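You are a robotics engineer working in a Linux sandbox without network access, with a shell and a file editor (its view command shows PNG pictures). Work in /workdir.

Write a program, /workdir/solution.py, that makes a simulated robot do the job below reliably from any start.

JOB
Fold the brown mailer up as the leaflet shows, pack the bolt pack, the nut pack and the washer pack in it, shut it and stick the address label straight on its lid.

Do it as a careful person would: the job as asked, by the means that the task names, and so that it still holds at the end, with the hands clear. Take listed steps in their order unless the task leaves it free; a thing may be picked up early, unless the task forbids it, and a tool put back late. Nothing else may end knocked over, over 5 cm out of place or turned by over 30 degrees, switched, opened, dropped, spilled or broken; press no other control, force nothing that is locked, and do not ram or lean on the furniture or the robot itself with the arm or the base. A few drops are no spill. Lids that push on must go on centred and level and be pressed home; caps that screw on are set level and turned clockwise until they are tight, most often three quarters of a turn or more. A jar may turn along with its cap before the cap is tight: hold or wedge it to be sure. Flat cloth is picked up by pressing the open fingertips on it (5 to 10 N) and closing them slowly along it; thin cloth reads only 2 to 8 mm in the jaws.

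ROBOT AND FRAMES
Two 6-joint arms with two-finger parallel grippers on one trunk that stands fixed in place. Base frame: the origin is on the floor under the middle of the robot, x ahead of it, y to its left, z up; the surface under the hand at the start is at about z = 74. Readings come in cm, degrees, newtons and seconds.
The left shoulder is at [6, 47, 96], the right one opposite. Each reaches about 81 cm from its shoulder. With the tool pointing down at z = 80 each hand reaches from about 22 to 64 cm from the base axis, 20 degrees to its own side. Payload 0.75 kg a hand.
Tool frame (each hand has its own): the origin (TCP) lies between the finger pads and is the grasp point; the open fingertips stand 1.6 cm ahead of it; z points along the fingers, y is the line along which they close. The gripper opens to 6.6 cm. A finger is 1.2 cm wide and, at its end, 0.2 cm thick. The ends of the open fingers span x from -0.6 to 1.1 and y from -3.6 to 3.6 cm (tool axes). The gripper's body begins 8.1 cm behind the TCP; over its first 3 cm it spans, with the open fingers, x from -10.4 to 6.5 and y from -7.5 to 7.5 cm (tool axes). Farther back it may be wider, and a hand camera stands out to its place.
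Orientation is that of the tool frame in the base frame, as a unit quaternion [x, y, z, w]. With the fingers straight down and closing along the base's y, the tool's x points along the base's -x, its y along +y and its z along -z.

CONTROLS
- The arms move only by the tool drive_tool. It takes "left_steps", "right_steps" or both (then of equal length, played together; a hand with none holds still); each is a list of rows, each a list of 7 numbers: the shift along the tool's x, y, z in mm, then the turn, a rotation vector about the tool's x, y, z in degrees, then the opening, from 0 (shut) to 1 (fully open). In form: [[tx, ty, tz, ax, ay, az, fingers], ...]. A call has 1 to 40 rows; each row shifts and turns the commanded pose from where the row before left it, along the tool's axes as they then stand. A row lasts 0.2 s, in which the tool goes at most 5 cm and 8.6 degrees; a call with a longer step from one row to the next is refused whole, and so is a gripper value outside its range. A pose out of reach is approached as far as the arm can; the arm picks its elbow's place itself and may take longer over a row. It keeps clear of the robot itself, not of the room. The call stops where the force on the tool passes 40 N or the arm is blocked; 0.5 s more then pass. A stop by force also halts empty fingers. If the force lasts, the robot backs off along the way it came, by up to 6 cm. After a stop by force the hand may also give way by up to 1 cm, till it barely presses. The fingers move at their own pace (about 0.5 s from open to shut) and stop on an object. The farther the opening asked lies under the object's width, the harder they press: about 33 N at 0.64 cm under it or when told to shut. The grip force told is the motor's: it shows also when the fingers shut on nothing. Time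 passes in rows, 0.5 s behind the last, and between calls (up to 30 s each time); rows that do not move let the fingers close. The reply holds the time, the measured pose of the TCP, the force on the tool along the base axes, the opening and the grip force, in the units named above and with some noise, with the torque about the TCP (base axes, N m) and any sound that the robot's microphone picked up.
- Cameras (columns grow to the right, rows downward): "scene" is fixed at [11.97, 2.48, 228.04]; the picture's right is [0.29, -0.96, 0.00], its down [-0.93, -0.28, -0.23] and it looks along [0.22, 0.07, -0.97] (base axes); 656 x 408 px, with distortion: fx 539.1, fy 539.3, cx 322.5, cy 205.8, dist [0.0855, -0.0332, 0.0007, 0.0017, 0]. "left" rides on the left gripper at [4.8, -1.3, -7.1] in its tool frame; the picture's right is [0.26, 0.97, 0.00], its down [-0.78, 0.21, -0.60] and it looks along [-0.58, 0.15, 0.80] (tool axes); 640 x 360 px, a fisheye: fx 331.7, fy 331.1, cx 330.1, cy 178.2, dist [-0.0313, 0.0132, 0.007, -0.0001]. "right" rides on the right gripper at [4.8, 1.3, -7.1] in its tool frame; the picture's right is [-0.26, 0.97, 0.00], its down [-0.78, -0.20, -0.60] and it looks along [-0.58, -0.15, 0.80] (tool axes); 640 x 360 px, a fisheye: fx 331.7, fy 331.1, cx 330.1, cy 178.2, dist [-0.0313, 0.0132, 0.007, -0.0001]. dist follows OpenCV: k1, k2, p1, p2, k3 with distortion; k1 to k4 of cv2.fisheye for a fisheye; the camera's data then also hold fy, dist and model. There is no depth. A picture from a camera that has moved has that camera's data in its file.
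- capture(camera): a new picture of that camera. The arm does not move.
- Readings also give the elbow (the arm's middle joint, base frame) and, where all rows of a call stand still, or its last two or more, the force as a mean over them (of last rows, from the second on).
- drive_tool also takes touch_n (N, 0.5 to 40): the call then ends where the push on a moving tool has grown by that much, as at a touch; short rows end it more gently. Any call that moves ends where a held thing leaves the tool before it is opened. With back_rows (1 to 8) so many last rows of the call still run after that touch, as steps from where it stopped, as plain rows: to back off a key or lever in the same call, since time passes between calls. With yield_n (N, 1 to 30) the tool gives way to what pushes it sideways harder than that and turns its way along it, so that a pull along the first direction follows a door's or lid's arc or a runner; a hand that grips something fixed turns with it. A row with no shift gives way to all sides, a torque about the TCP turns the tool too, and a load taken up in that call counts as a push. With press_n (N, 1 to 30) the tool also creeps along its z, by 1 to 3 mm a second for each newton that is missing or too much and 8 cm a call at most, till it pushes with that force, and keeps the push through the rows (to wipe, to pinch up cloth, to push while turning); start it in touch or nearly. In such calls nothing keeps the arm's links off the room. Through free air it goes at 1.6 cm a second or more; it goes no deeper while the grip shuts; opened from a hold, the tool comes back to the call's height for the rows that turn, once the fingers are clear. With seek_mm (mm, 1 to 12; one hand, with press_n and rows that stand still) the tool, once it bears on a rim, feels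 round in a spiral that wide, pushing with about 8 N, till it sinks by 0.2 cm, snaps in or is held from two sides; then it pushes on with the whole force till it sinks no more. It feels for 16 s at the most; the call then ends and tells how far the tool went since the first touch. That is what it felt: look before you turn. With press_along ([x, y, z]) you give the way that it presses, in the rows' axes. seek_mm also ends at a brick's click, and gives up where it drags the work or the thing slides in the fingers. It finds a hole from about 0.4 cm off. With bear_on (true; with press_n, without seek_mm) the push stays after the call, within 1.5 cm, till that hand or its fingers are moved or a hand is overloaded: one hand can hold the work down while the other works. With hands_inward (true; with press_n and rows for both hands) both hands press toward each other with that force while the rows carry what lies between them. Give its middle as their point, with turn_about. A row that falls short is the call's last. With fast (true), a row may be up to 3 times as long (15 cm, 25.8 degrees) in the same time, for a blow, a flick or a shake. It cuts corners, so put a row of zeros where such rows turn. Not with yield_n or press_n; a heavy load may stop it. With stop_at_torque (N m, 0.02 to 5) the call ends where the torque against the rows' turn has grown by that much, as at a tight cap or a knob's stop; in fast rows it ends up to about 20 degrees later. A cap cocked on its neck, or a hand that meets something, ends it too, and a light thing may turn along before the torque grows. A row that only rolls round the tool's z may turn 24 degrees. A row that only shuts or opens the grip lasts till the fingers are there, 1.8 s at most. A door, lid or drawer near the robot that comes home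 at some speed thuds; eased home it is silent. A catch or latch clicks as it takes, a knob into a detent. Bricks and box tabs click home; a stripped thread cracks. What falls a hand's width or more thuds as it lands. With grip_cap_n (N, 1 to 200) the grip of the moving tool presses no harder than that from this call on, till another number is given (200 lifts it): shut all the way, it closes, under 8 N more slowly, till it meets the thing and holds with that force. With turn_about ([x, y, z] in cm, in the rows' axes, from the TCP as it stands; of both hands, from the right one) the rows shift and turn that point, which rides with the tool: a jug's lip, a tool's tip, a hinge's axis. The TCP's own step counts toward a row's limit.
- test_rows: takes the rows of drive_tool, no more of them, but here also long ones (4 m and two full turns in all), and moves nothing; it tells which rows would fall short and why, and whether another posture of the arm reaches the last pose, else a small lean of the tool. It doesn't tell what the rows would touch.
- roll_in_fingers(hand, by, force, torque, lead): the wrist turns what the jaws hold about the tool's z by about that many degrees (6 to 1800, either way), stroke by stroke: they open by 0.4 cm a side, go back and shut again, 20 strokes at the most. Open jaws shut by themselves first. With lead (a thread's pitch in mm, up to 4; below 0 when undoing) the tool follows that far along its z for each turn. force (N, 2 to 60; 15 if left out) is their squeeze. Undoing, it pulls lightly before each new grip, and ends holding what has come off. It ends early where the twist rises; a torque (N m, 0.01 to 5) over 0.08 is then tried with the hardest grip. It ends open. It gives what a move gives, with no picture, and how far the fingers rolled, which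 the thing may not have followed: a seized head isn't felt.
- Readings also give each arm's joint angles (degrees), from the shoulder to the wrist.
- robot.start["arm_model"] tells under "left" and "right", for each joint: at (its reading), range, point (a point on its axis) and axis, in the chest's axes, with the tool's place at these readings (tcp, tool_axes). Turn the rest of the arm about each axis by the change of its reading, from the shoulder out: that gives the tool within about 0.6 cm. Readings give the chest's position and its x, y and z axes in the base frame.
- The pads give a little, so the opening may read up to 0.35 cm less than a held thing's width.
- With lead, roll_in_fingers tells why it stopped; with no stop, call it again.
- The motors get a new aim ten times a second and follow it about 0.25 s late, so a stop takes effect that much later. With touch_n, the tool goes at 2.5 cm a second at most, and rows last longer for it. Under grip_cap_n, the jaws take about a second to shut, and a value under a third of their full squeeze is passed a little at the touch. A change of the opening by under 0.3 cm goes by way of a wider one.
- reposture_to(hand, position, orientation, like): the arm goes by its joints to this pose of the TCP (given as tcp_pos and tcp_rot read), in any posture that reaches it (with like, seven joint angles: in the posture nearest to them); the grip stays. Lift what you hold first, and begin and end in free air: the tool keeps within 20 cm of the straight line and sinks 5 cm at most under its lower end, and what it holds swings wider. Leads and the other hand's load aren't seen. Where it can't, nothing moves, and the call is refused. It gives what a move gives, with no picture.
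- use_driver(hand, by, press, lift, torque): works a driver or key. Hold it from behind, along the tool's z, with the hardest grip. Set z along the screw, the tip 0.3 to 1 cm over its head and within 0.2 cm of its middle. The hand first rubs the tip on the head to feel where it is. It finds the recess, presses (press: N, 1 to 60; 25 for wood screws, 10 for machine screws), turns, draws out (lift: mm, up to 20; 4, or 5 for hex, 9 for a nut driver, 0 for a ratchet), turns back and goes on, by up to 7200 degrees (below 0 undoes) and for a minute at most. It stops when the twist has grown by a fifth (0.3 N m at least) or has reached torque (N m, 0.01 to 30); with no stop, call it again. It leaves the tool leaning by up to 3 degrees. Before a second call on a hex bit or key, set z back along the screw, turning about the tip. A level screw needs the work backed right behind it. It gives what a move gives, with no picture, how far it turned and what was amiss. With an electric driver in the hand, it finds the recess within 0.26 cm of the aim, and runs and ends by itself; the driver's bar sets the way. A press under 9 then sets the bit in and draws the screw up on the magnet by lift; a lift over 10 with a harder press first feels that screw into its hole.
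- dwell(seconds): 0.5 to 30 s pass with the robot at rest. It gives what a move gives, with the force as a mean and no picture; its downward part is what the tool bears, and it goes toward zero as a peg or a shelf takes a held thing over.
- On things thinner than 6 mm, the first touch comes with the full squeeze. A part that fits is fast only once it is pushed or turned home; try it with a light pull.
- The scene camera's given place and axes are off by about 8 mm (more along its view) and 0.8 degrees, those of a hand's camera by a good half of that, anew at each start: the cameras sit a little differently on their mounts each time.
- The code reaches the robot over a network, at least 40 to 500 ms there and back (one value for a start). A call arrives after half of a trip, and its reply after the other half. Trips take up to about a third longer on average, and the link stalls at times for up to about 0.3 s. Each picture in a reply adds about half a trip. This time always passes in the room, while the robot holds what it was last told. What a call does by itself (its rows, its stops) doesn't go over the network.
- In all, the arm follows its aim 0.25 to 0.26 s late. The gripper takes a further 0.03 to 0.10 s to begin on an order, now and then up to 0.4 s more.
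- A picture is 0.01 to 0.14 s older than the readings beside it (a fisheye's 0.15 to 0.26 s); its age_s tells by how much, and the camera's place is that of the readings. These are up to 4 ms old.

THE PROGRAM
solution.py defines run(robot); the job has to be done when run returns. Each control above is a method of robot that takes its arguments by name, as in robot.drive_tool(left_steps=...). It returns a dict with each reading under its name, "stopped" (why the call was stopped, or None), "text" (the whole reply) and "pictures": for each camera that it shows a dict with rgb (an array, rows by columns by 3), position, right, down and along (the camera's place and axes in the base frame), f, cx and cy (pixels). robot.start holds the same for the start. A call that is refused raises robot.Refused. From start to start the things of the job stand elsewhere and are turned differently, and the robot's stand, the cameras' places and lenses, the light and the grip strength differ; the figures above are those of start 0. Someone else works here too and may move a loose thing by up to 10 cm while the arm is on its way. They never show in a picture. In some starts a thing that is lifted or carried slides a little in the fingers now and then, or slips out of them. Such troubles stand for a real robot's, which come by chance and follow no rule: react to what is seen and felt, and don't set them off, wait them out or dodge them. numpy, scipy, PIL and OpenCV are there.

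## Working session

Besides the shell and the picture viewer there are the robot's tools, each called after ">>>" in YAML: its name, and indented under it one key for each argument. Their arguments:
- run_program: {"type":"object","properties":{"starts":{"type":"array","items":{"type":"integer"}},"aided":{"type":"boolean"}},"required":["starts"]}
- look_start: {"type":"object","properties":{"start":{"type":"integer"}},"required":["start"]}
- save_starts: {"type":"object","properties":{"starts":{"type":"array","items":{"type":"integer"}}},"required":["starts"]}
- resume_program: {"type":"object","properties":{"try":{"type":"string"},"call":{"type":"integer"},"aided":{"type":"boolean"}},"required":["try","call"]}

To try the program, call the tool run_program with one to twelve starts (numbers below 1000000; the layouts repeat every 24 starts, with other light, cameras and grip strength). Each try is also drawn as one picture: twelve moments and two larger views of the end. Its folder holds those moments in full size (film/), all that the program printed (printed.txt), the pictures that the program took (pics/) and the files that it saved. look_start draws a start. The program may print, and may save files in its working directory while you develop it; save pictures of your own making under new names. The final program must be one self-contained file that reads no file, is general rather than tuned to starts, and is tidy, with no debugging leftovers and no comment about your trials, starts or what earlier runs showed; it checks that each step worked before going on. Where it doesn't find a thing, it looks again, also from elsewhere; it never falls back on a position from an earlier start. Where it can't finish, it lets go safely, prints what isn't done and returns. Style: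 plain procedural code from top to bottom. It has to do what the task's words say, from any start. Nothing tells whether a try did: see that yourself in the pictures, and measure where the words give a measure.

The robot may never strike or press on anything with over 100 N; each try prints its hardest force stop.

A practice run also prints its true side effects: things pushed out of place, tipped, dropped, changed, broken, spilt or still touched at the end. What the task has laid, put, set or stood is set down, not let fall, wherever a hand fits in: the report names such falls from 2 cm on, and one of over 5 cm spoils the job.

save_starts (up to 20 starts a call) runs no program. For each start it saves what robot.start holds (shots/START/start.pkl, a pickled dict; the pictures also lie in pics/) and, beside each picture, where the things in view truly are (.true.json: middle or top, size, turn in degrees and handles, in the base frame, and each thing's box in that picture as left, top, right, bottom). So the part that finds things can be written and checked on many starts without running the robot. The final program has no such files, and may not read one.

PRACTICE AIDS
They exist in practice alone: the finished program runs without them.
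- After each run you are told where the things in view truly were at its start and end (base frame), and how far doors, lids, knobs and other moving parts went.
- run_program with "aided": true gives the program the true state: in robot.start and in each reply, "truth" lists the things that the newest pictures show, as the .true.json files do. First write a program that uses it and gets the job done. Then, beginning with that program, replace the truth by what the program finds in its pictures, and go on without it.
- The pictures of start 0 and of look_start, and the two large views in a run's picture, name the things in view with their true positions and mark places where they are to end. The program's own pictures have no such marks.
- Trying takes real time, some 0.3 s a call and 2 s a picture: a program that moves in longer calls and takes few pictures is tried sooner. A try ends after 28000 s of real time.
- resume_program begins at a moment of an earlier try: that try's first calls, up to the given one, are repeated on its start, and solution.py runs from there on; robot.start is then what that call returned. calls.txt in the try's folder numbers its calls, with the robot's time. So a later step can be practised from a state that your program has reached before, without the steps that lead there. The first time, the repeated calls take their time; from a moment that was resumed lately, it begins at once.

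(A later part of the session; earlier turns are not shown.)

```bash
cd /workdir; wc -l src/*.py dev/*.py | tail -80; cat dev/l.sh; cat dev/o.sh; cat mk.sh
```

```text
    95 src/00_head.py
   230 src/10_arm.py
    67 src/20_cam.py
   203 src/30_blank.py
   120 src/40_model.py
   154 src/50_travel.py
   149 src/55_blank.py
   289 src/60_fold.py
    91 src/65_packs.py
   111 src/70_lid.py
    80 src/75_label.py
   196 src/90_job.py
    23 dev/a1.py
    37 dev/a2.py
    28 dev/a3.py
    15 dev/a4.py
    48 dev/aided.py
    12 dev/c1.py
    15 dev/c2.py
    12 dev/c3.py
    12 dev/c4.py
    15 dev/c5.py
    14 dev/c6.py
    39 dev/cam.py
    56 dev/common.py
    60 dev/devlib.py
    64 dev/dry.py
    26 dev/e1.py
    40 dev/e10.py
    10 dev/e11.py
    11 dev/e12.py
    11 dev/e13.py
     8 dev/e14.py
     7 dev/e15.py
     2 dev/e16.py
     8 dev/e17.py
     3 dev/e18.py
    15 dev/e19.py
    25 dev/e2.py
    13 dev/e20.py
     7 dev/e21.py
     8 dev/e22.py
     8 dev/e23.py
     7 dev/e24.py
     4 dev/e25.py
    16 dev/e26.py
    16 dev/e27.py
     6 dev/e28.py
    21 dev/e29.py
    29 dev/e3.py
     7 dev/e30.py
    10 dev/e31.py
    22 dev/e4.py
    36 dev/e5.py
    36 dev/e6.py
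    31 dev/e7.py
    37 dev/e8.py
    39 dev/e9.py
    45 dev/flat.py
    15 dev/kin.py
     7 dev/lay.py
    69 dev/lib0.py
    21 dev/m1.py
    13 dev/m2.py
     7 dev/m3.py
    34 dev/m4.py
    19 dev/m5.py
    15 dev/m6.py
    12 dev/m7.py
    15 dev/mont.py
    22 dev/off.py
   148 dev/old_70_lid_058.py
    33 dev/opt.py
    23 dev/t1.py
    12 dev/t2.py
    10 dev/tmp.py
    11 dev/tmp2.py
  3285 total
#!/bin/bash
/workdir/dev/o.sh "$@" | sed -E 's/ (.fe|.be|.ow|.wt|.iw)=-?[0-9]*//g; s/ +/ /g; s/np.float64\((-?[0-9]+\.[0-9])[0-9]*\)/\1/g; s/array//g' | grep -v '^ *\^\|^ *~\|^ *File\|^ *try:\|^ *if r.get\|^ *return play\|^ *world..reply' | cut -c1-200
#!/bin/bash
# o.sh run [first last]
sed 's/ [a-z]*=-\?0\b//g' /workdir/runs/$1*/out.txt | sed -n "${2:-1},${3:-\$}p" | cut -c1-${W:-220}
#!/bin/bash
# mk.sh experiment.py [try/checkpoint]
cd /workdir; cat src/[0-9]*.py dev/devlib.py dev/common.py dev/$1 > solution.py
[ -n "$2" ] && echo "RESUME='$2'" >> solution.py
python3 -c "import ast;ast.parse(open('solution.py').read())"; date
```

```bash
cd /workdir; cat src/00_head.py src/10_arm.py src/20_cam.py
```

```text
"""Fold the brown mailer, pack the three packs, shut it and label it.

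Lengths are in cm and angles in degrees. The mailer's frame has its origin on the table under the middle
of the mailer's floor, X to the mailer's right, Y toward its lid and Z up.
"""
import re
from itertools import product

import cv2
import numpy as np
from scipy.ndimage import distance_transform_edt, map_coordinates
from scipy.spatial.transform import Rotation

HANDS = ('left', 'right')
SIGN = {'left': -1, 'right': 1}
OTHER = {'left': 'right', 'right': 'left'}
JOINTS = [0, 1, 3, 4, 5, 6]
EX, EY, EZ = np.eye(3)
FULL_GAP = 6.6
TIP = 1.7                       # fingertips ahead of the TCP
TIP_X = 0.22                    # middle of a fingertip along the tool's x
FRICTION = np.array([0.14, 0.62, 0.34, 0.06, 0.04, 0.22])     # dead band of each joint
GIVE = np.array([1.0, 0.25, 0.22, 1.5, 0.5, 3.0])             # of each joint per N m of load
SAG = np.array([0.0, 0.17, 0.155, 1.2, 0.4, 0.0])             # of each joint per N m of the arm's weight
TRUNK = (np.array([-10.0, 0, 60]), np.eye(3), np.array([26.5, 60, 23.5]))      # middle, axes and half size

world = {}                      # the robot, its last reply and what is known of the things
arms = {}                       # for each hand: its model, its calibration and its commanded pose


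class GiveUp(Exception):
    """The job cannot be finished."""


class Setback(Exception):
    """A move went wrong, and its step is to be tried again."""


class Moved(Exception):
    """A last look showed the thing elsewhere, and the step is to be planned anew."""


# ---------------------------------------------------------------- geometry

def unit(v):
    v = np.asarray(v, float)
    return v / np.linalg.norm(v)


def spin(vector):
    """Rotation matrix of a rotation vector in degrees."""
    return cv2.Rodrigues(np.radians(np.asarray(vector, float)))[0]


def spin_of(matrix):
    return np.degrees(Rotation.from_matrix(matrix).as_rotvec())


def frame(z, y):
    """Axes with this z and with y as near as may be to the one given."""
    z = unit(z)
    y = unit(y - z * (np.asarray(y, float) @ z))
    return np.column_stack([np.cross(y, z), y, z])


def wrap(angle, period=360.0):
    return (angle + period / 2) % period - period / 2


def sind(angle):
    return np.sin(np.radians(angle))


def cosd(angle):
    return np.cos(np.radians(angle))


def robust_fit(misses, x, spread, scales, centre=None, weight=1.0):
    """Gauss-Newton on misses(x), discounting those beyond each scale in turn; x is held near centre by spread."""
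    x = np.array(x, float)
    spread = np.asarray(spread, float)
    centre = x.copy() if centre is None else centre
    steps = np.minimum(0.05 * spread, 0.03)
    for scale in scales:
        now = misses(x)
        J = np.column_stack([(misses(x + step * unit_step) - now) / step for step, unit_step in zip(steps, np.eye(len(x)))])
        change = np.zeros(len(x))
        for _ in range(3):
            weights = weight / scale ** 2 / (1 + ((now + J @ change) / scale) ** 2)
            normal = J.T @ (J * weights[:, None]) + np.diag(spread ** -2.0)
            change = -np.linalg.solve(normal, J.T @ (weights * now) + (x - centre) / spread ** 2)
        x += change
    return x


# ---------------------------------------------------------------- arms

def chain(hand, q):
    """Joint points, joint axes, TCP and tool axes at the joint angles q."""
    arm = arms[hand]
    turn, shift = np.eye(3), np.zeros(3)
    points, axes = [], []
    for point, axis, angle in zip(arm['points'], arm['axes'], q - arm['at']):
        points.append(turn @ point + shift)
        axes.append(turn @ axis)
        step = spin(axis * angle)
        shift = turn @ (point - step @ point) + shift
        turn = turn @ step
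    return np.array(points), np.array(axes), turn @ arm['tcp'] + shift, turn @ arm['tool']


def solve(hand, p, R, q):
    """The joint angles near q that give this pose, or None."""
    q = np.array(q, float)
    for _ in range(60):
        points, axes, now_p, now_R = chain(hand, q)
        error = np.r_[p - now_p, 20 * np.radians(spin_of(R @ now_R.T))]
        if np.linalg.norm(error) < 0.003:
            limits = arms[hand]['limits']
            read = q - arms[hand]['offsets']
            inside = np.all(read > limits[:, 0] + 2) and np.all(read < limits[:, 1] - 2)
            return q if inside and read[2] > 24 else None
        J = np.vstack([np.cross(axes, now_p - points).T, 20 * axes.T])
        step = np.degrees(np.linalg.solve(J.T @ J + 0.05 * np.eye(6), J.T @ error))
        q += step * min(1.0, 20 / (np.abs(step).max() + 1e-9))
    return None


def sag(hand, q):
    """How far each joint hangs past its command under the arm's own weight."""
    points, axes, p, R = chain(hand, q)
    masses = ((0.4 * points[1] + 0.6 * points[2], 0.8, 2), (0.5 * (points[2] + points[4]), 0.75, 3),
              (0.6 * points[4] + 0.4 * p - 1.2 * R[:, 0], 0.75, 6))
    torque = np.zeros(6)
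    for centre, mass, count in masses:
        torque[:count] += np.sum(np.cross(centre - points[:count], -0.098 * mass * EZ) * axes[:count], axis=1)
    return SAG * torque


def read_joints(hand):
    """The joint readings, refined by the finer reading of the TCP."""
    reply = world['reply']
    q = np.array(reply[hand + '_joint angles'], float)[JOINTS]
    points, axes, p, _ = chain(hand, q)
    J = np.radians(np.cross(axes, p - points).T)
    return q + J.T @ np.linalg.solve(J @ J.T + 0.01 * np.eye(3), np.array(reply[hand + '_tcp_pos']) - p)


def joints(hand):
    return read_joints(hand) + arms[hand]['offsets']


def tool_pose(hand):
    """Where the tool truly is."""
    return chain(hand, joints(hand))[2:]


def finger_gap(hand):
    return world['reply'][hand + '_finger_gap']


def set_up_arms(robot):
    world.clear()
    world.update(robot=robot, reply=robot.start, table=74.0, place=None, packs={}, obstacles={'trunk': TRUNK})
    chest = np.array(robot.start['chest position'], float)
    chest_axes = np.array(robot.start['chest axes'], float)
    for hand in HANDS:
        model = robot.start['arm_model'][hand]
        axes = np.array(model['axis'], float)[JOINTS] @ chest_axes
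        arms[hand] = dict(points=np.array(model['point'], float)[JOINTS] @ chest_axes + chest,
                          axes=axes / np.linalg.norm(axes, axis=1, keepdims=True),
                          at=np.array(model['at'], float)[JOINTS], limits=np.array(model['range'], float)[JOINTS],
                          tcp=np.array(model['tcp'], float) @ chest_axes + chest,
                          tool=Rotation.from_matrix((np.array(model['tool_axes']) @ chest_axes).T).as_matrix(),
                          offsets=np.zeros(6), mount=np.zeros(6), bias=np.zeros(6), lead=np.zeros(6), opening=1.0,
                          push=np.zeros(3), held=None)
        arms[hand]['aim'] = read_joints(hand)
    for hand in HANDS:
        reposture(hand, joints(hand))


def reposture(hand, q):
    """Swing the arm straight through its joints' angles to q."""
    arm = arms[hand]
    lead = np.clip(12 * (q - joints(hand)) * FRICTION, -FRICTION, FRICTION)
    arm.update(command=chain(hand, q - arm['offsets'] + lead - sag(hand, q))[2:], aim=q, bias=np.zeros(6), lead=lead, push=np.zeros(3))
    anchor([hand])


def anchor(hands):
    """Send the arms to the commanded poses that are on record, so that the record is exact."""
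    hands = list(hands)
    for _ in range(8):
        hand = hands.pop(0)
        p, R = arms[hand]['command']
        like = np.insert(arms[hand]['aim'] - arms[hand]['offsets'], 2, 0.0)
        world['reply'] = world['robot'].reposture_to(hand=hand, position=p.tolist(), orientation=Rotation.from_matrix(R).as_quat().tolist(),
                                                     like=like.tolist())
        if 'left the tool' in (world['reply']['stopped'] or ''):
            hands = [hand, OTHER[hand]]
        elif world['reply']['stopped'] or not hands:
            break
    take_stock()


def take_stock():
    """After a move that was cut short, guess the commanded poses from the readings."""
    reply = world['reply']
    short = [hand for hand in HANDS if reply['stopped'] or hand + ' hand out of reach' in reply['text']]
    for hand in short:
        q = read_joints(hand)
        arms[hand].update(command=chain(hand, q - sag(hand, q))[2:], aim=joints(hand), lead=np.zeros(6), bias=np.zeros(6),
                          push=np.zeros(3))
    if reply['stopped']:
        raise Setback(reply['stopped'])


def give(hand, q, push):
    """How far past q each joint must be sent for the fingertips to push with this force."""
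    points, axes, p, R = chain(hand, q)
    return GIVE * (np.cross(axes, p + TIP * R[:, 2] - points) @ push) / 100


def rows_for(hand, route):
    """Rows that take the hand through these (true joint angles, opening, push), allowing for sag and friction,
    and the arm's record after each of them."""
    arm = arms[hand]
    rows, states = [], []
    for q, opening, push in route:
        change = q - arm['aim']
        arm['lead'] = np.clip(arm['lead'] + 12 * change * FRICTION, -FRICTION, FRICTION)
        goal_p, goal_R = chain(hand, q - arm['offsets'] + arm['lead'] + arm['bias'] + give(hand, q, push) - sag(hand, q))[2:]
        p, R = arm['command']
        shift, turn = R.T @ (goal_p - p), spin_of(R.T @ goal_R)
        shift *= min(1.0, 4.9 / (np.linalg.norm(shift) + 1e-9))
        turn *= min(1.0, 8.4 / (np.linalg.norm(turn) + 1e-9))
        rows.append([*(10 * shift).tolist(), *turn.tolist(), float(np.clip(opening, 0, 1))])
        arm.update(command=(p + R @ shift, R @ spin(turn)), aim=q, opening=opening, push=push)
        states.append(dict(arm))
    return rows, states


def play(routes, **options):
    """Play a route for one hand or for both.

    Card that loses touch with a finger ends a call too; the route then goes on, and the caller checks the grip."""
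    length = max(len(route) for route in routes.values())
    routes = {hand: route + route[-1:] * (length - len(route)) for hand, route in routes.items()}
    done = 0
    while done < length:
        played = {hand: rows_for(hand, route[done:done + 40]) for hand, route in routes.items()}
        world['reply'] = world['robot'].drive_tool(**{hand + '_steps': rows for hand, (rows, _) in played.items()}, **options)
        lost = re.search(r'in row (\d+).*left the tool', world['reply']['text'])
        count = int(lost[1]) if lost else 40
        if lost:
            for hand, (_, states) in played.items():
                arms[hand].update(states[min(count, len(states)) - 1])
            anchor(HANDS)
        else:
            take_stock()
        done += count


def plan(hand, poses, speed=12.0, turn_speed=35.0, start=None):
    """A route along straight lines through the poses (TCP, axes, gap or None, push), at cm/s and degrees/s."""
    q, opening, push = start or standing(hand)
    route = []
    for goal_p, goal_R, gap, goal_push in poses:
        p, R = chain(hand, q)[2:]
        turn = spin_of(R.T @ goal_R)
        first_opening, goal_opening = opening, opening if gap is None else gap / FULL_GAP
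        first_push = push
        count = int(np.ceil(max(np.linalg.norm(goal_p - p) / speed, np.linalg.norm(turn) / turn_speed,
                                np.linalg.norm(goal_push - push) / 20, 0.1) / 0.2 - 0.01))
        for k in np.arange(1, count + 1) / count:
            last, q = q, solve(hand, p + k * (goal_p - p), R @ spin(k * turn), q)
            if q is None or np.abs(q - last).max() > 45:
                raise Setback('the %s hand cannot reach %s' % (hand, np.round(goal_p, 1)))
            opening, push = first_opening + k * (goal_opening - first_opening), first_push + k * (goal_push - first_push)
            route.append((q, opening, push))
    return route


def standing(hand):
    return arms[hand]['aim'], arms[hand]['opening'], arms[hand]['push']


def move(hand, poses, speed=12.0, turn_speed=35.0, **options):
    play({hand: plan(hand, poses, speed, turn_speed)}, **options)


def together(steps, speed):
    """Move both hands in step; each step holds a pose for either hand."""
    routes = {hand: [standing(hand)] for hand in HANDS}
    for step in steps:
        ways = {hand: np.linalg.norm(step[hand][0] - chain(hand, routes[hand][-1][0])[2]) + 1e-3 for hand in HANDS}
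        seconds = max(0.4, *(way / speed for way in ways.values()))
        parts = {hand: plan(hand, [step[hand]], ways[hand] / seconds, start=routes[hand][-1]) for hand in HANDS}
        for hand, part in parts.items():
            routes[hand] += part + part[-1:] * (max(map(len, parts.values())) - len(part))
    play({hand: route[1:] for hand, route in routes.items()})


def wait(seconds):
    world['reply'] = world['robot'].dwell(seconds=seconds)


def lag(hand):
    """How far the TCP lies from where it was sent."""
    return tool_pose(hand)[0] - chain(hand, arms[hand]['aim'])[2]


def settle(hand, tolerance=0.12, tries=3):
    """In free air, trim the command until the hand stands where it was sent."""
    arm = arms[hand]
    for _ in range(tries):
        if np.linalg.norm(lag(hand)) < tolerance:
            return
        error = arm['aim'] - joints(hand)
        lead = np.clip(arm['lead'] + 12 * error * FRICTION, -FRICTION, FRICTION)
        arm['bias'] = np.clip(arm['bias'] + np.where(lead * arm['lead'] > 0, 0.8, 0.4) * error, -2, 2)
        arm['lead'] = lead
        play({hand: [standing(hand)] * 2})


# ---------------------------------------------------------------- cameras

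def look(camera):
    """A new picture, with the arm's readings if the camera rides on a hand; the arm first comes to rest."""
    if camera in HANDS:
        wait(0.6)
    picture = dict(world['robot'].capture(camera=camera)['pictures'][camera], camera=camera)
    if camera in HANDS:
        picture['q'] = read_joints(camera)
    return picture


def camera_pose(picture, offsets=None, mount=None):
    """The camera's true place and axes."""
    p = np.array(picture['position'], float)
    R = Rotation.from_matrix(np.column_stack([picture['right'], picture['down'], picture['along']])).as_matrix()
    camera = picture['camera']
    if mount is None:
        mount = arms[camera]['mount'] if camera in HANDS else world.get('scene mount', np.zeros(6))
    p, R = p + R @ mount[:3], R @ spin(mount[3:])
    if camera in HANDS:
        offsets = arms[camera]['offsets'] if offsets is None else offsets
        read_p, read_R = chain(camera, picture['q'])[2:]
        true_p, true_R = chain(camera, picture['q'] + offsets)[2:]
        turn = true_R @ read_R.T
        p, R = true_p + turn @ (p - read_p), turn @ R
    return p, R


def to_pixels(picture, local):
    """Pixels of points given in the camera's axes."""
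    d = picture['dist']
    x, y, z = local[..., 0], local[..., 1], local[..., 2]
    if picture['model'] == 'fisheye':
        r = np.hypot(x, y) + 1e-9
        t = np.minimum(np.arctan2(r, z), 1.5)
        k = t * (1 + t ** 2 * (d[0] + t ** 2 * (d[1] + t ** 2 * (d[2] + t ** 2 * d[3])))) / r
        u, v = x * k, y * k
    else:
        x, y = x / np.maximum(z, 1.0), y / np.maximum(z, 1.0)
        r2 = np.minimum(x * x + y * y, 1.2)
        k = 1 + r2 * (d[0] + r2 * (d[1] + r2 * d[4]))
        u = x * k + 2 * d[2] * x * y + d[3] * (r2 + 2 * x * x)
        v = y * k + d[2] * (r2 + 2 * y * y) + 2 * d[3] * x * y
    return np.stack([u * picture['f'] + picture['cx'], v * picture['fy'] + picture['cy']], axis=-1)


def project(picture, points):
    p, R = camera_pose(picture)
    return to_pixels(picture, (np.asarray(points, float) - p) @ R)


def to_rays(picture, pixels):
    """Unit rays through pixels, in the camera's axes."""
    K = np.array([[picture['f'], 0, picture['cx']], [0, picture['fy'], picture['cy']], [0, 0, 1]])
    undistort = cv2.fisheye.undistortPoints if picture['model'] == 'fisheye' else cv2.undistortPoints
    flat = undistort(np.array(pixels, float, order='C').reshape(-1, 1, 2), K, np.array(picture['dist'], float)).reshape(-1, 2)
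    rays = np.c_[flat, np.ones(len(flat))]
    return rays / np.linalg.norm(rays, axis=1, keepdims=True)


def on_plane(pose, rays, height):
    """Where a camera's rays meet the level plane at this height."""
    along = rays @ pose[1].T
    return pose[0] + along * ((height - pose[0][2]) / np.minimum(along[:, 2], -0.05))[:, None]
```

```bash
cd /workdir; cat src/30_blank.py src/40_model.py
```

```text
# ---------------------------------------------------------------- the flat blank

CARD = 0.3
HALF_OUTLINE = [
    (0, -9.13), (0.5, -9.26), (0.87, -9.63), (1.02, -10.15), (8.25, -10.15), (8.25, -9.97), (10.5, -9.8), (12.92, -8.4),
    (12.92, -5.9), (12.55, -5.45), (12.55, -5.32), (13.58, -5.32), (13.58, -4.92), (19.05, -4.62), (19.05, -1.0),
    (19.32, -0.85), (19.32, 0.85), (19.05, 1.0), (19.05, 4.62), (13.58, 4.92), (13.58, 5.32), (12.55, 5.32),
    (12.55, 5.45), (12.92, 5.9), (12.92, 8.4), (10.5, 9.8), (8.25, 9.97), (8.25, 10.15), (7.6, 10.25), (8.2, 10.45),
    (8.9, 10.87), (9.7, 11.6), (10.6, 12.9), (11.25, 14.0), (11.6, 14.85), (11.6, 18.13), (7.5, 19.47), (7.5, 20.15),
    (7.07, 20.15), (7.07, 22.7), (6.85, 23.4), (6.4, 24.0), (5.8, 24.37), (5.1, 24.5), (0, 24.5)]
OUTLINE = np.array(HALF_OUTLINE + [(-x, y) for x, y in HALF_OUTLINE[-2:0:-1]])


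def outline_distances():
    """Signed distance from the blank's outline and its two slots, on a grid of 20 cells a cm."""
    inside = np.zeros((1400, 1400), np.uint8)
    slot = np.array([(7.72, -1.05), (8.1, -1.05), (8.1, 1.05), (7.72, 1.05)])
    for shape, value in ((OUTLINE, 1), (slot, 0), (-slot, 0)):
        cv2.fillPoly(inside, [np.round((shape + [35, 28]) * 320).astype(np.int32)], value, cv2.LINE_8, 4)
    return np.where(inside > 0, 1.0 - distance_transform_edt(inside), distance_transform_edt(1 - inside)) / 20


OUTLINE_DISTANCES = outline_distances()
MOUNT_SPREAD = [0.45, 0.45, 0.9, 0.45, 0.45, 0.45]
FINGER_OUTLINE = np.array([(-0.82, 3.43, 0.2), (-0.28, 3.3, 1.7), (0.72, 3.33, 1.7), (0.99, 4.0, 0.2)])


def card_and_mat(picture):
    """Masks of the brown card and of the green mat, and the picture smoothed."""
    smooth = cv2.GaussianBlur(picture['rgb'].astype(np.float32), (0, 0), 0.8)
    r, g, b = np.moveaxis(smooth, 2, 0)
    total = r + g + b + 1
    card = ((r - g) / total > 0.035) & ((g - b) / total > 0.025) & (total > 150)
    mat = ((g - r) / total > 0.04) & (g > b) & (total > 100)
    return card, mat, smooth


def blank_only(picture, card, place):
    """Those patches of the card mask that lie mostly on a blank near this place."""
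    count, patches = cv2.connectedComponents(cv2.erode(card.astype(np.uint8), np.ones((3, 3), np.uint8)))
    y, x = np.nonzero(patches[::4, ::4])
    if not len(x):
        return card
    misses = outline_misses(camera_pose(picture), to_rays(picture, 4 * np.c_[x, y]), place, world['table'])
    which = patches[4 * y, 4 * x]
    size = np.bincount(which, minlength=count)
    keep = (np.bincount(which, misses < 1.0, minlength=count) > 0.6 * size) & (size > 0.15 * size.max())
    return cv2.dilate(keep[patches].astype(np.uint8), np.ones((3, 3), np.uint8)) > 0


def card_edge_rays(picture, place, most=500):
    """Rays through the pixels where the blank borders on the mat."""
    card, mat, smooth = card_and_mat(picture)
    card = blank_only(picture, card, place)
    redness = smooth[..., 0] - smooth[..., 1]
    gx, gy = cv2.Sobel(redness, cv2.CV_32F, 1, 0) / 8, cv2.Sobel(redness, cv2.CV_32F, 0, 1) / 8
    slope = np.hypot(gx, gy)
    y, x = np.nonzero(slope > 3)
    peak = slope[y, x]
    nx, ny = gx[y, x] / peak, gy[y, x] / peak
    before, after = (map_coordinates(slope, [y + s * ny, x + s * nx], order=1) for s in (-1, 1))
    good = (peak >= before) & (peak > after)
    for s, mask in ((3, card), (-3, mat)):
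        good &= map_coordinates(mask.astype(np.uint8), [y + s * ny, x + s * nx], order=0) > 0
    shift = 0.5 * (before - after) / np.minimum(before - 2 * peak + after, -1e-6)
    pixels = np.c_[x + shift * nx, y + shift * ny][good]
    if not len(pixels):
        return np.zeros((0, 3))
    return to_rays(picture, pixels[::1 + len(pixels) // most])


def outline_misses(pose, rays, place, table):
    """How far from the outline of a blank at place (x, y, yaw) each ray passes."""
    turn = spin(place[2] * EZ)
    misses = []
    for height in (table, table + CARD):
        local = (on_plane(pose, rays, height) - [place[0], place[1], 0]) @ turn
        misses.append(map_coordinates(OUTLINE_DISTANCES, [(local[:, 1] + 28) * 20, (local[:, 0] + 35) * 20],
                                      order=1, mode='nearest'))
    return np.minimum(*misses)


def from_above(picture, image, corner, size, cell, height):
    """An image of the picture's size as seen from above: rows run along the base's y, columns along its x."""
    x, y = np.meshgrid(corner[0] + cell * np.arange(size[0]), corner[1] + cell * np.arange(size[1]))
    pixels = project(picture, np.stack([x, y, np.full(x.shape, height)], axis=-1)).astype(np.float32)
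    return cv2.remap(image, pixels[..., 0], pixels[..., 1], cv2.INTER_LINEAR)


def search_blank(picture, yaws, near=None):
    """The place (x, y, yaw) at which the blank's shape best covers the card in the picture, and the area that fits."""
    card, mat, _ = card_and_mat(picture)
    corner, size, cell, half = np.array([-12.0, -62.0]), (210, 240), 0.5, 58
    if near is not None:
        card, corner, size = blank_only(picture, card, near), near[:2] - cell * (half + 14), (2 * half + 29, 2 * half + 29)
    votes = from_above(picture, card.astype(np.float32) - 1.5 * mat, corner, size, cell, world['table'] + CARD)
    best = (0.0, None)
    for yaw in yaws:
        shape = np.zeros((2 * half + 1, 2 * half + 1), np.uint8)
        cv2.fillPoly(shape, [np.round((OUTLINE @ spin(yaw * EZ)[:2, :2].T / cell + half) * 16).astype(np.int32)], 1, cv2.LINE_8, 4)
        rim = cv2.dilate(shape, np.ones((7, 7), np.uint8)) - shape
        score = cv2.matchTemplate(votes.astype(np.float32), shape.astype(np.float32) - 0.6 * rim.astype(np.float32), cv2.TM_CCORR)
        _, top, _, where = cv2.minMaxLoc(score)
        if top * cell ** 2 > best[0]:
            best = (top * cell ** 2, np.r_[corner + cell * (np.array(where) + half), yaw])
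    return best[1], best[0]


def camera_over_blank(picture, rays, near):
    """The camera's pose in the mailer's frame that explains the edges, and which of them lie near the outline."""
    place = search_blank(picture, near[2] + np.arange(-12, 13, 4), near)[0] if len(rays) > 60 else None
    if place is None:
        return None, np.zeros(len(rays), bool)
    p, R = camera_pose(picture)
    target = on_plane((p, R), rays, world['table']).mean(axis=0)

    def pose(x):
        return target + spin(x[3:]) @ (p - target) + x[:3], spin(x[3:]) @ R

    def misses(x):
        return outline_misses(pose(x), rays, place, world['table'])

    x = robust_fit(misses, np.zeros(6), [1, 1, 1, 4, 4, 4], [1, 1, 0.6, 0.6, 0.4, 0.3, 0.2, 0.1, 0.1, 0.07], weight=0.1)
    back = spin(-place[2] * EZ)
    return (back @ (pose(x)[0] - [place[0], place[1], 0]), back @ pose(x)[1]), np.abs(misses(x)) < 0.3


def finger_pixels(picture, points, mount):
    """Pixels of points, given in the tool's frame, in a picture of that hand's camera."""
    p, R = chain(picture['camera'], picture['q'])[2:]
    eye, axes = camera_pose(picture, np.zeros(6), mount)
    return to_pixels(picture, (np.asarray(points) @ R.T + p - eye) @ axes)


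def find_fingertips(pictures):
    """The middles of one hand's open fingertips in the tool's frame, and the pixels at which its camera shows them."""
    light = np.mean([cv2.GaussianBlur(np.minimum(picture['rgb'].mean(axis=2), 120).astype(np.float32), (0, 0), 1.0)
                     for picture in pictures], axis=0)
    slopes = cv2.Sobel(light, cv2.CV_32F, 1, 0), cv2.Sobel(light, cv2.CV_32F, 0, 1)
    tips, mount = np.array([fingertip(-FULL_GAP / 2), fingertip(FULL_GAP / 2)]), np.zeros(6)
    for widest in (70, 40, 20):
        pixels = finger_pixels(pictures[0], tips, mount)
        for side, pixel in zip((-1, 1), pixels):
            corners = finger_pixels(pictures[0], FINGER_OUTLINE * [1, side, 1], mount)
            line = np.concatenate([np.linspace(a, b, 14)[2:-2] for a, b in zip(corners, corners[1:])])
            along = np.repeat(np.diff(corners, axis=0), 10, axis=0)
            out = np.c_[along[:, 1], -along[:, 0]] / np.linalg.norm(along, axis=1, keepdims=True)
            out *= np.sign(out[15] @ (line[15] - corners.mean(axis=0)))
            best = np.zeros(2)
            for reach, step in ((widest, 1.0), (1.5, 0.2)):
                grid = np.arange(-reach, reach + 0.01, step)
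                shifts = best + np.stack(np.meshgrid(grid, grid), axis=-1).reshape(-1, 2)
                spots = line + shifts[:, None]
                score = sum(map_coordinates(slopes[k], [spots[..., 1], spots[..., 0]], order=1) * out[:, k] for k in (0, 1))
                best = shifts[np.argmax(np.sqrt(np.maximum(score, 0)).sum(axis=1))]
            pixel += best
        mount = robust_fit(lambda x: (finger_pixels(pictures[0], tips, x) - pixels).ravel(), mount, MOUNT_SPREAD, [30, 10, 3], np.zeros(6))
    return tips, pixels, mount


def calibrate(pictures, place):
    """Fit the joints' offsets, the hand cameras' mounts and the blank's place to pictures of the flat blank.

    Returns the place and, for each picture, the share of its edges that fit."""
    rays = [card_edge_rays(picture, place, 300) for picture in pictures]
    seen = [camera_over_blank(picture, r, place) for picture, r in zip(pictures, rays)]
    used = [k for k, (_, near) in enumerate(seen) if near.sum() > max(80, 0.55 * len(near))]
    rays = [r[near] for r, (_, near) in zip(rays, seen)]
    if not used:
        return place, np.zeros(len(pictures))
    spread = np.r_[np.tile([2, 0.6, 0.6, 4, 2, 4] + MOUNT_SPREAD, 2), 50, 50, 50, 0.03]

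    def pose(x, k):
        first = 12 * HANDS.index(pictures[k]['camera'])
        return camera_pose(pictures[k], x[first:first + 6], x[first + 6:first + 12])

    def pose_misses(x, k):
        (p, R), (seen_p, seen_R), turn = pose(x, k), seen[k][0], spin((place[2] + x[26]) * EZ)
        return np.r_[p - turn @ seen_p - [place[0] + x[24], place[1] + x[25], x[27]], 0.3 * spin_of(R @ (turn @ seen_R).T)]

    def edge_misses(x, k):
        return outline_misses(pose(x, k), rays[k], place + x[24:27], world['table'] + x[27])

    def tip_misses(x):
        return np.concatenate([(finger_pixels(first, tips, x[12 * k + 6:12 * k + 12]) - pixels).ravel() / 30
                               for k, (first, tips, pixels, _) in enumerate(fingertips)])

    own = [[picture for picture in pictures if picture['camera'] == hand] for hand in HANDS]
    fingertips = [(some[0], *find_fingertips(some)) for some in own]
    x = np.r_[np.zeros(6), fingertips[0][3], np.zeros(6), fingertips[1][3], np.zeros(4)]
    x = robust_fit(lambda x: np.concatenate([pose_misses(x, k) for k in used] + [tip_misses(x)] * 6), x, spread,
                   [2, 0.6, 0.3, 0.15], centre=np.zeros(28))
    x = robust_fit(lambda x: np.concatenate([edge_misses(x, k) for k in used] + [tip_misses(x)] * 100), x, spread,
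                   [0.15, 0.1, 0.07], centre=np.zeros(28), weight=0.03)
    shares = np.array([np.mean(np.abs(edge_misses(x, k)) < 0.15) if k in used else 0.0 for k in range(len(pictures))])
    for k, hand in enumerate(HANDS):
        arm = arms[hand]
        arm['aim'] = arm['aim'] + x[12 * k:12 * k + 6] - arm['offsets']
        arm.update(offsets=x[12 * k:12 * k + 6], mount=x[12 * k + 6:12 * k + 12])
    world['table'] += x[27]
    return place + x[24:27], shares


# ---------------------------------------------------------------- the mailer as hinged panels

def panel_table():
    """Each panel: its parent, a point on its crease, the crease's axis and its corners in the flat blank."""
    def both(half):
        return half + [(-x, y) for x, y in half[::-1]]

    table = {'floor': (None, (0, 0), (0, 0), both([(8.58, -5.15), (8.58, 5.15)])),
             'front': ('floor', (0, -5.15), (-1, 0), both([(8.25, -10.15), (8.25, -5.15)])),
             'back': ('floor', (0, 5.15), (1, 0), both([(8.25, 5.15), (8.25, 10.15)])),
             'lid': ('back', (0, 10.15), (1, 0), both([(7.5, 10.15), (7.5, 20.15)])),
             'flap': ('lid', (0, 20.15), (1, 0), both([(7.07, 20.15), (7.07, 22.7), (6.85, 23.4), (6.4, 24.0), (5.8, 24.37), (5.1, 24.5)]))}
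    ear = [(8.25, 5.45), (12.55, 5.45), (12.92, 5.9), (12.92, 8.4), (10.5, 9.8), (8.25, 9.97)]
    wing = [(7.47, 10.25), (8.2, 10.45), (8.9, 10.87), (9.7, 11.6), (10.6, 12.9), (11.25, 14.0), (11.6, 14.85), (11.6, 18.13), (7.47, 19.47)]
    for side, s in (('left', -1), ('right', 1)):
        for name, parent, crease, corners in (
                (' front ear', 'front', 8.24, [(x, -y) for x, y in ear]), (' back ear', 'back', 8.24, ear), (' wing', 'lid', 7.47, wing),
                (' outer', 'floor', 8.58, [(8.58, -5.32), (13.58, -5.32), (13.58, 5.32), (8.58, 5.32)]),
                (' top', side + ' outer', 13.58, [(13.58, -4.92), (14.26, -4.92), (14.26, 4.92), (13.58, 4.92)]),
                (' inner', side + ' top', 14.26, [(14.26, -4.88), (19.05, -4.62), (19.05, 4.62), (14.26, 4.88)])):
            table[side + name] = (parent, (s * crease, 0), (0, -s), [(s * x, y) for x, y in corners])
    panels = {}
    for name, (parent, point, axis, corners) in table.items():
        corners = np.array(corners, float)
        along = np.roll(corners, -1, axis=0) - corners
        out = np.c_[along[:, 1], -along[:, 0]] / np.linalg.norm(along, axis=1, keepdims=True)
        out *= np.sign(out[0] @ (corners[0] - corners.mean(axis=0)))
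        panels[name] = dict(parent=parent, point=np.r_[point, CARD / 2], axis=np.r_[axis, 0.0], corners=corners, out=out,
                            reach=np.sum(out * corners, axis=1))
    return panels


PANELS = panel_table()
CREASES = list(PANELS)[1:]


def folded(angles):
    """For each panel, the turn and shift from the flat blank to the mailer's frame."""
    frames = {'floor': (np.eye(3), np.zeros(3))}
    for name in CREASES:
        panel = PANELS[name]
        R, p = frames[panel['parent']]
        turn = spin(angles[name] * panel['axis'])
        frames[name] = (R @ turn, p + R @ (panel['point'] - turn @ panel['point']))
    return frames


def on_panel(name, point, **changes):
    """Where a point of the flat blank lies in the mailer's frame, with some creases at other angles."""
    R, p = folded({**world['angles'], **changes})[name]
    return R @ np.asarray(point, float) + p


def mailer_pose(place=None):
    place = world['place'] if place is None else place
    return spin(place[2] * EZ), np.array([place[0], place[1], world['table']])


def panel_distances(points, angles=None):
    """How far each point of the base frame lies from each panel."""
    R, p = mailer_pose()
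    points = (points - p) @ R
    distances = {}
    for name, (R, p) in folded(angles or world['angles']).items():
        flat = (points - p) @ R
        beside = np.maximum(np.max(flat[:, :2] @ PANELS[name]['out'].T - PANELS[name]['reach'], axis=1), 0)
        distances[name] = np.hypot(beside, flat[:, 2] - CARD / 2) - CARD / 2
    return distances


# ---------------------------------------------------------------- room for the arms

FINGER_BALLS = np.array([(x, (inner + outer) / 2, z, (outer - inner) / 2) for z, low, high, inner, outer in (
    (1.5, -0.15, 0.6, 0.0, 0.3), (0.9, -0.3, 0.6, 0.05, 0.55), (0.1, -0.45, 0.6, 0.1, 0.85), (-0.9, -0.7, 0.65, 0.2, 1.3),
    (-2.1, -0.95, 0.7, 0.3, 1.75), (-3.7, -1.4, 0.8, 0.45, 2.3), (-5.3, -1.65, 1.45, 0.6, 2.5), (-6.8, -0.9, 0.9, 0.6, 2.5))
    for x in (low, (low + high) / 2, high)])
BODY_BALLS = np.array([(x, y, -8.7, 1.4) for x in (-0.7, 0.7) for y in np.linspace(-6.1, 6.1, 8)]
                      + [(x, y, -10.7, 2.5) for x in (-1.4, 0.3) for y in (-1.2, 1.2)]
                      + [(-5.5, 0, -11.5, 2.5), (-8.1, 0, -11.5, 2.5), (0, 0, -15, 3.8), (0, 0, -18, 4), (0, 0, -21, 4)])
TIP_BALLS = np.r_[0:12, len(FINGER_BALLS):len(FINGER_BALLS) + 12]


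def arm_balls(hand, q, gap):
    """Balls that fill the fingers, the gripper and the forearm: their middles and radii."""
    points, _, p, R = chain(hand, q)
    finger = FINGER_BALLS + [0, gap / 2, 0, 0]
    balls = np.vstack([finger, finger * [1, -1, 1, 1], BODY_BALLS, [(5.2, 1.3 * SIGN[hand], -8.4, 1.7), (3.2, 0, -9.5, 1.5)]])
    forearm = np.linspace(points[4], points[2], 8)[1:]
    return np.vstack([balls[:, :3] @ R.T + p, forearm]), np.r_[balls[:, 3], np.full(len(forearm), 3.8)]


def obstacle_distances(points):
    return {name: np.linalg.norm(np.maximum(np.abs((points - middle) @ axes) - half, 0), axis=1)
            for name, (middle, axes, half) in world['obstacles'].items()}


def clear_of_obstacles(hand, q, gap):
    centres, radii = arm_balls(hand, q, gap)
    return all(np.min(values - radii) > (2.7 if name == 'trunk' else 0.3) for name, values in obstacle_distances(centres).items())


def arms_apart(left, right):
    (a, a_radii), (b, b_radii) = arm_balls('left', left, 0.0), arm_balls('right', right, 0.0)
    return np.min(np.linalg.norm(a[:, None] - b, axis=2) - a_radii[:, None] - b_radii)


def room(hand, q, gap, tips=True, angles=None):
    """The least distance of an arm from the things round it, and which thing that is."""
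    centres, radii = arm_balls(hand, q, gap)
    other_centres, other_radii = arm_balls(OTHER[hand], arms[OTHER[hand]]['aim'], arms[OTHER[hand]]['opening'] * FULL_GAP)
    distances = {} if world['place'] is None else panel_distances(centres, angles)
    distances['table'] = centres[:, 2] - world['table']
    distances.update(obstacle_distances(centres))
    if not tips:
        for values in distances.values():
            values[TIP_BALLS] = 99
    distances['other arm'] = np.min(np.linalg.norm(centres[:, None] - other_centres, axis=2) - other_radii, axis=1)
    return min((np.min(values - radii), name) for name, values in distances.items())
```

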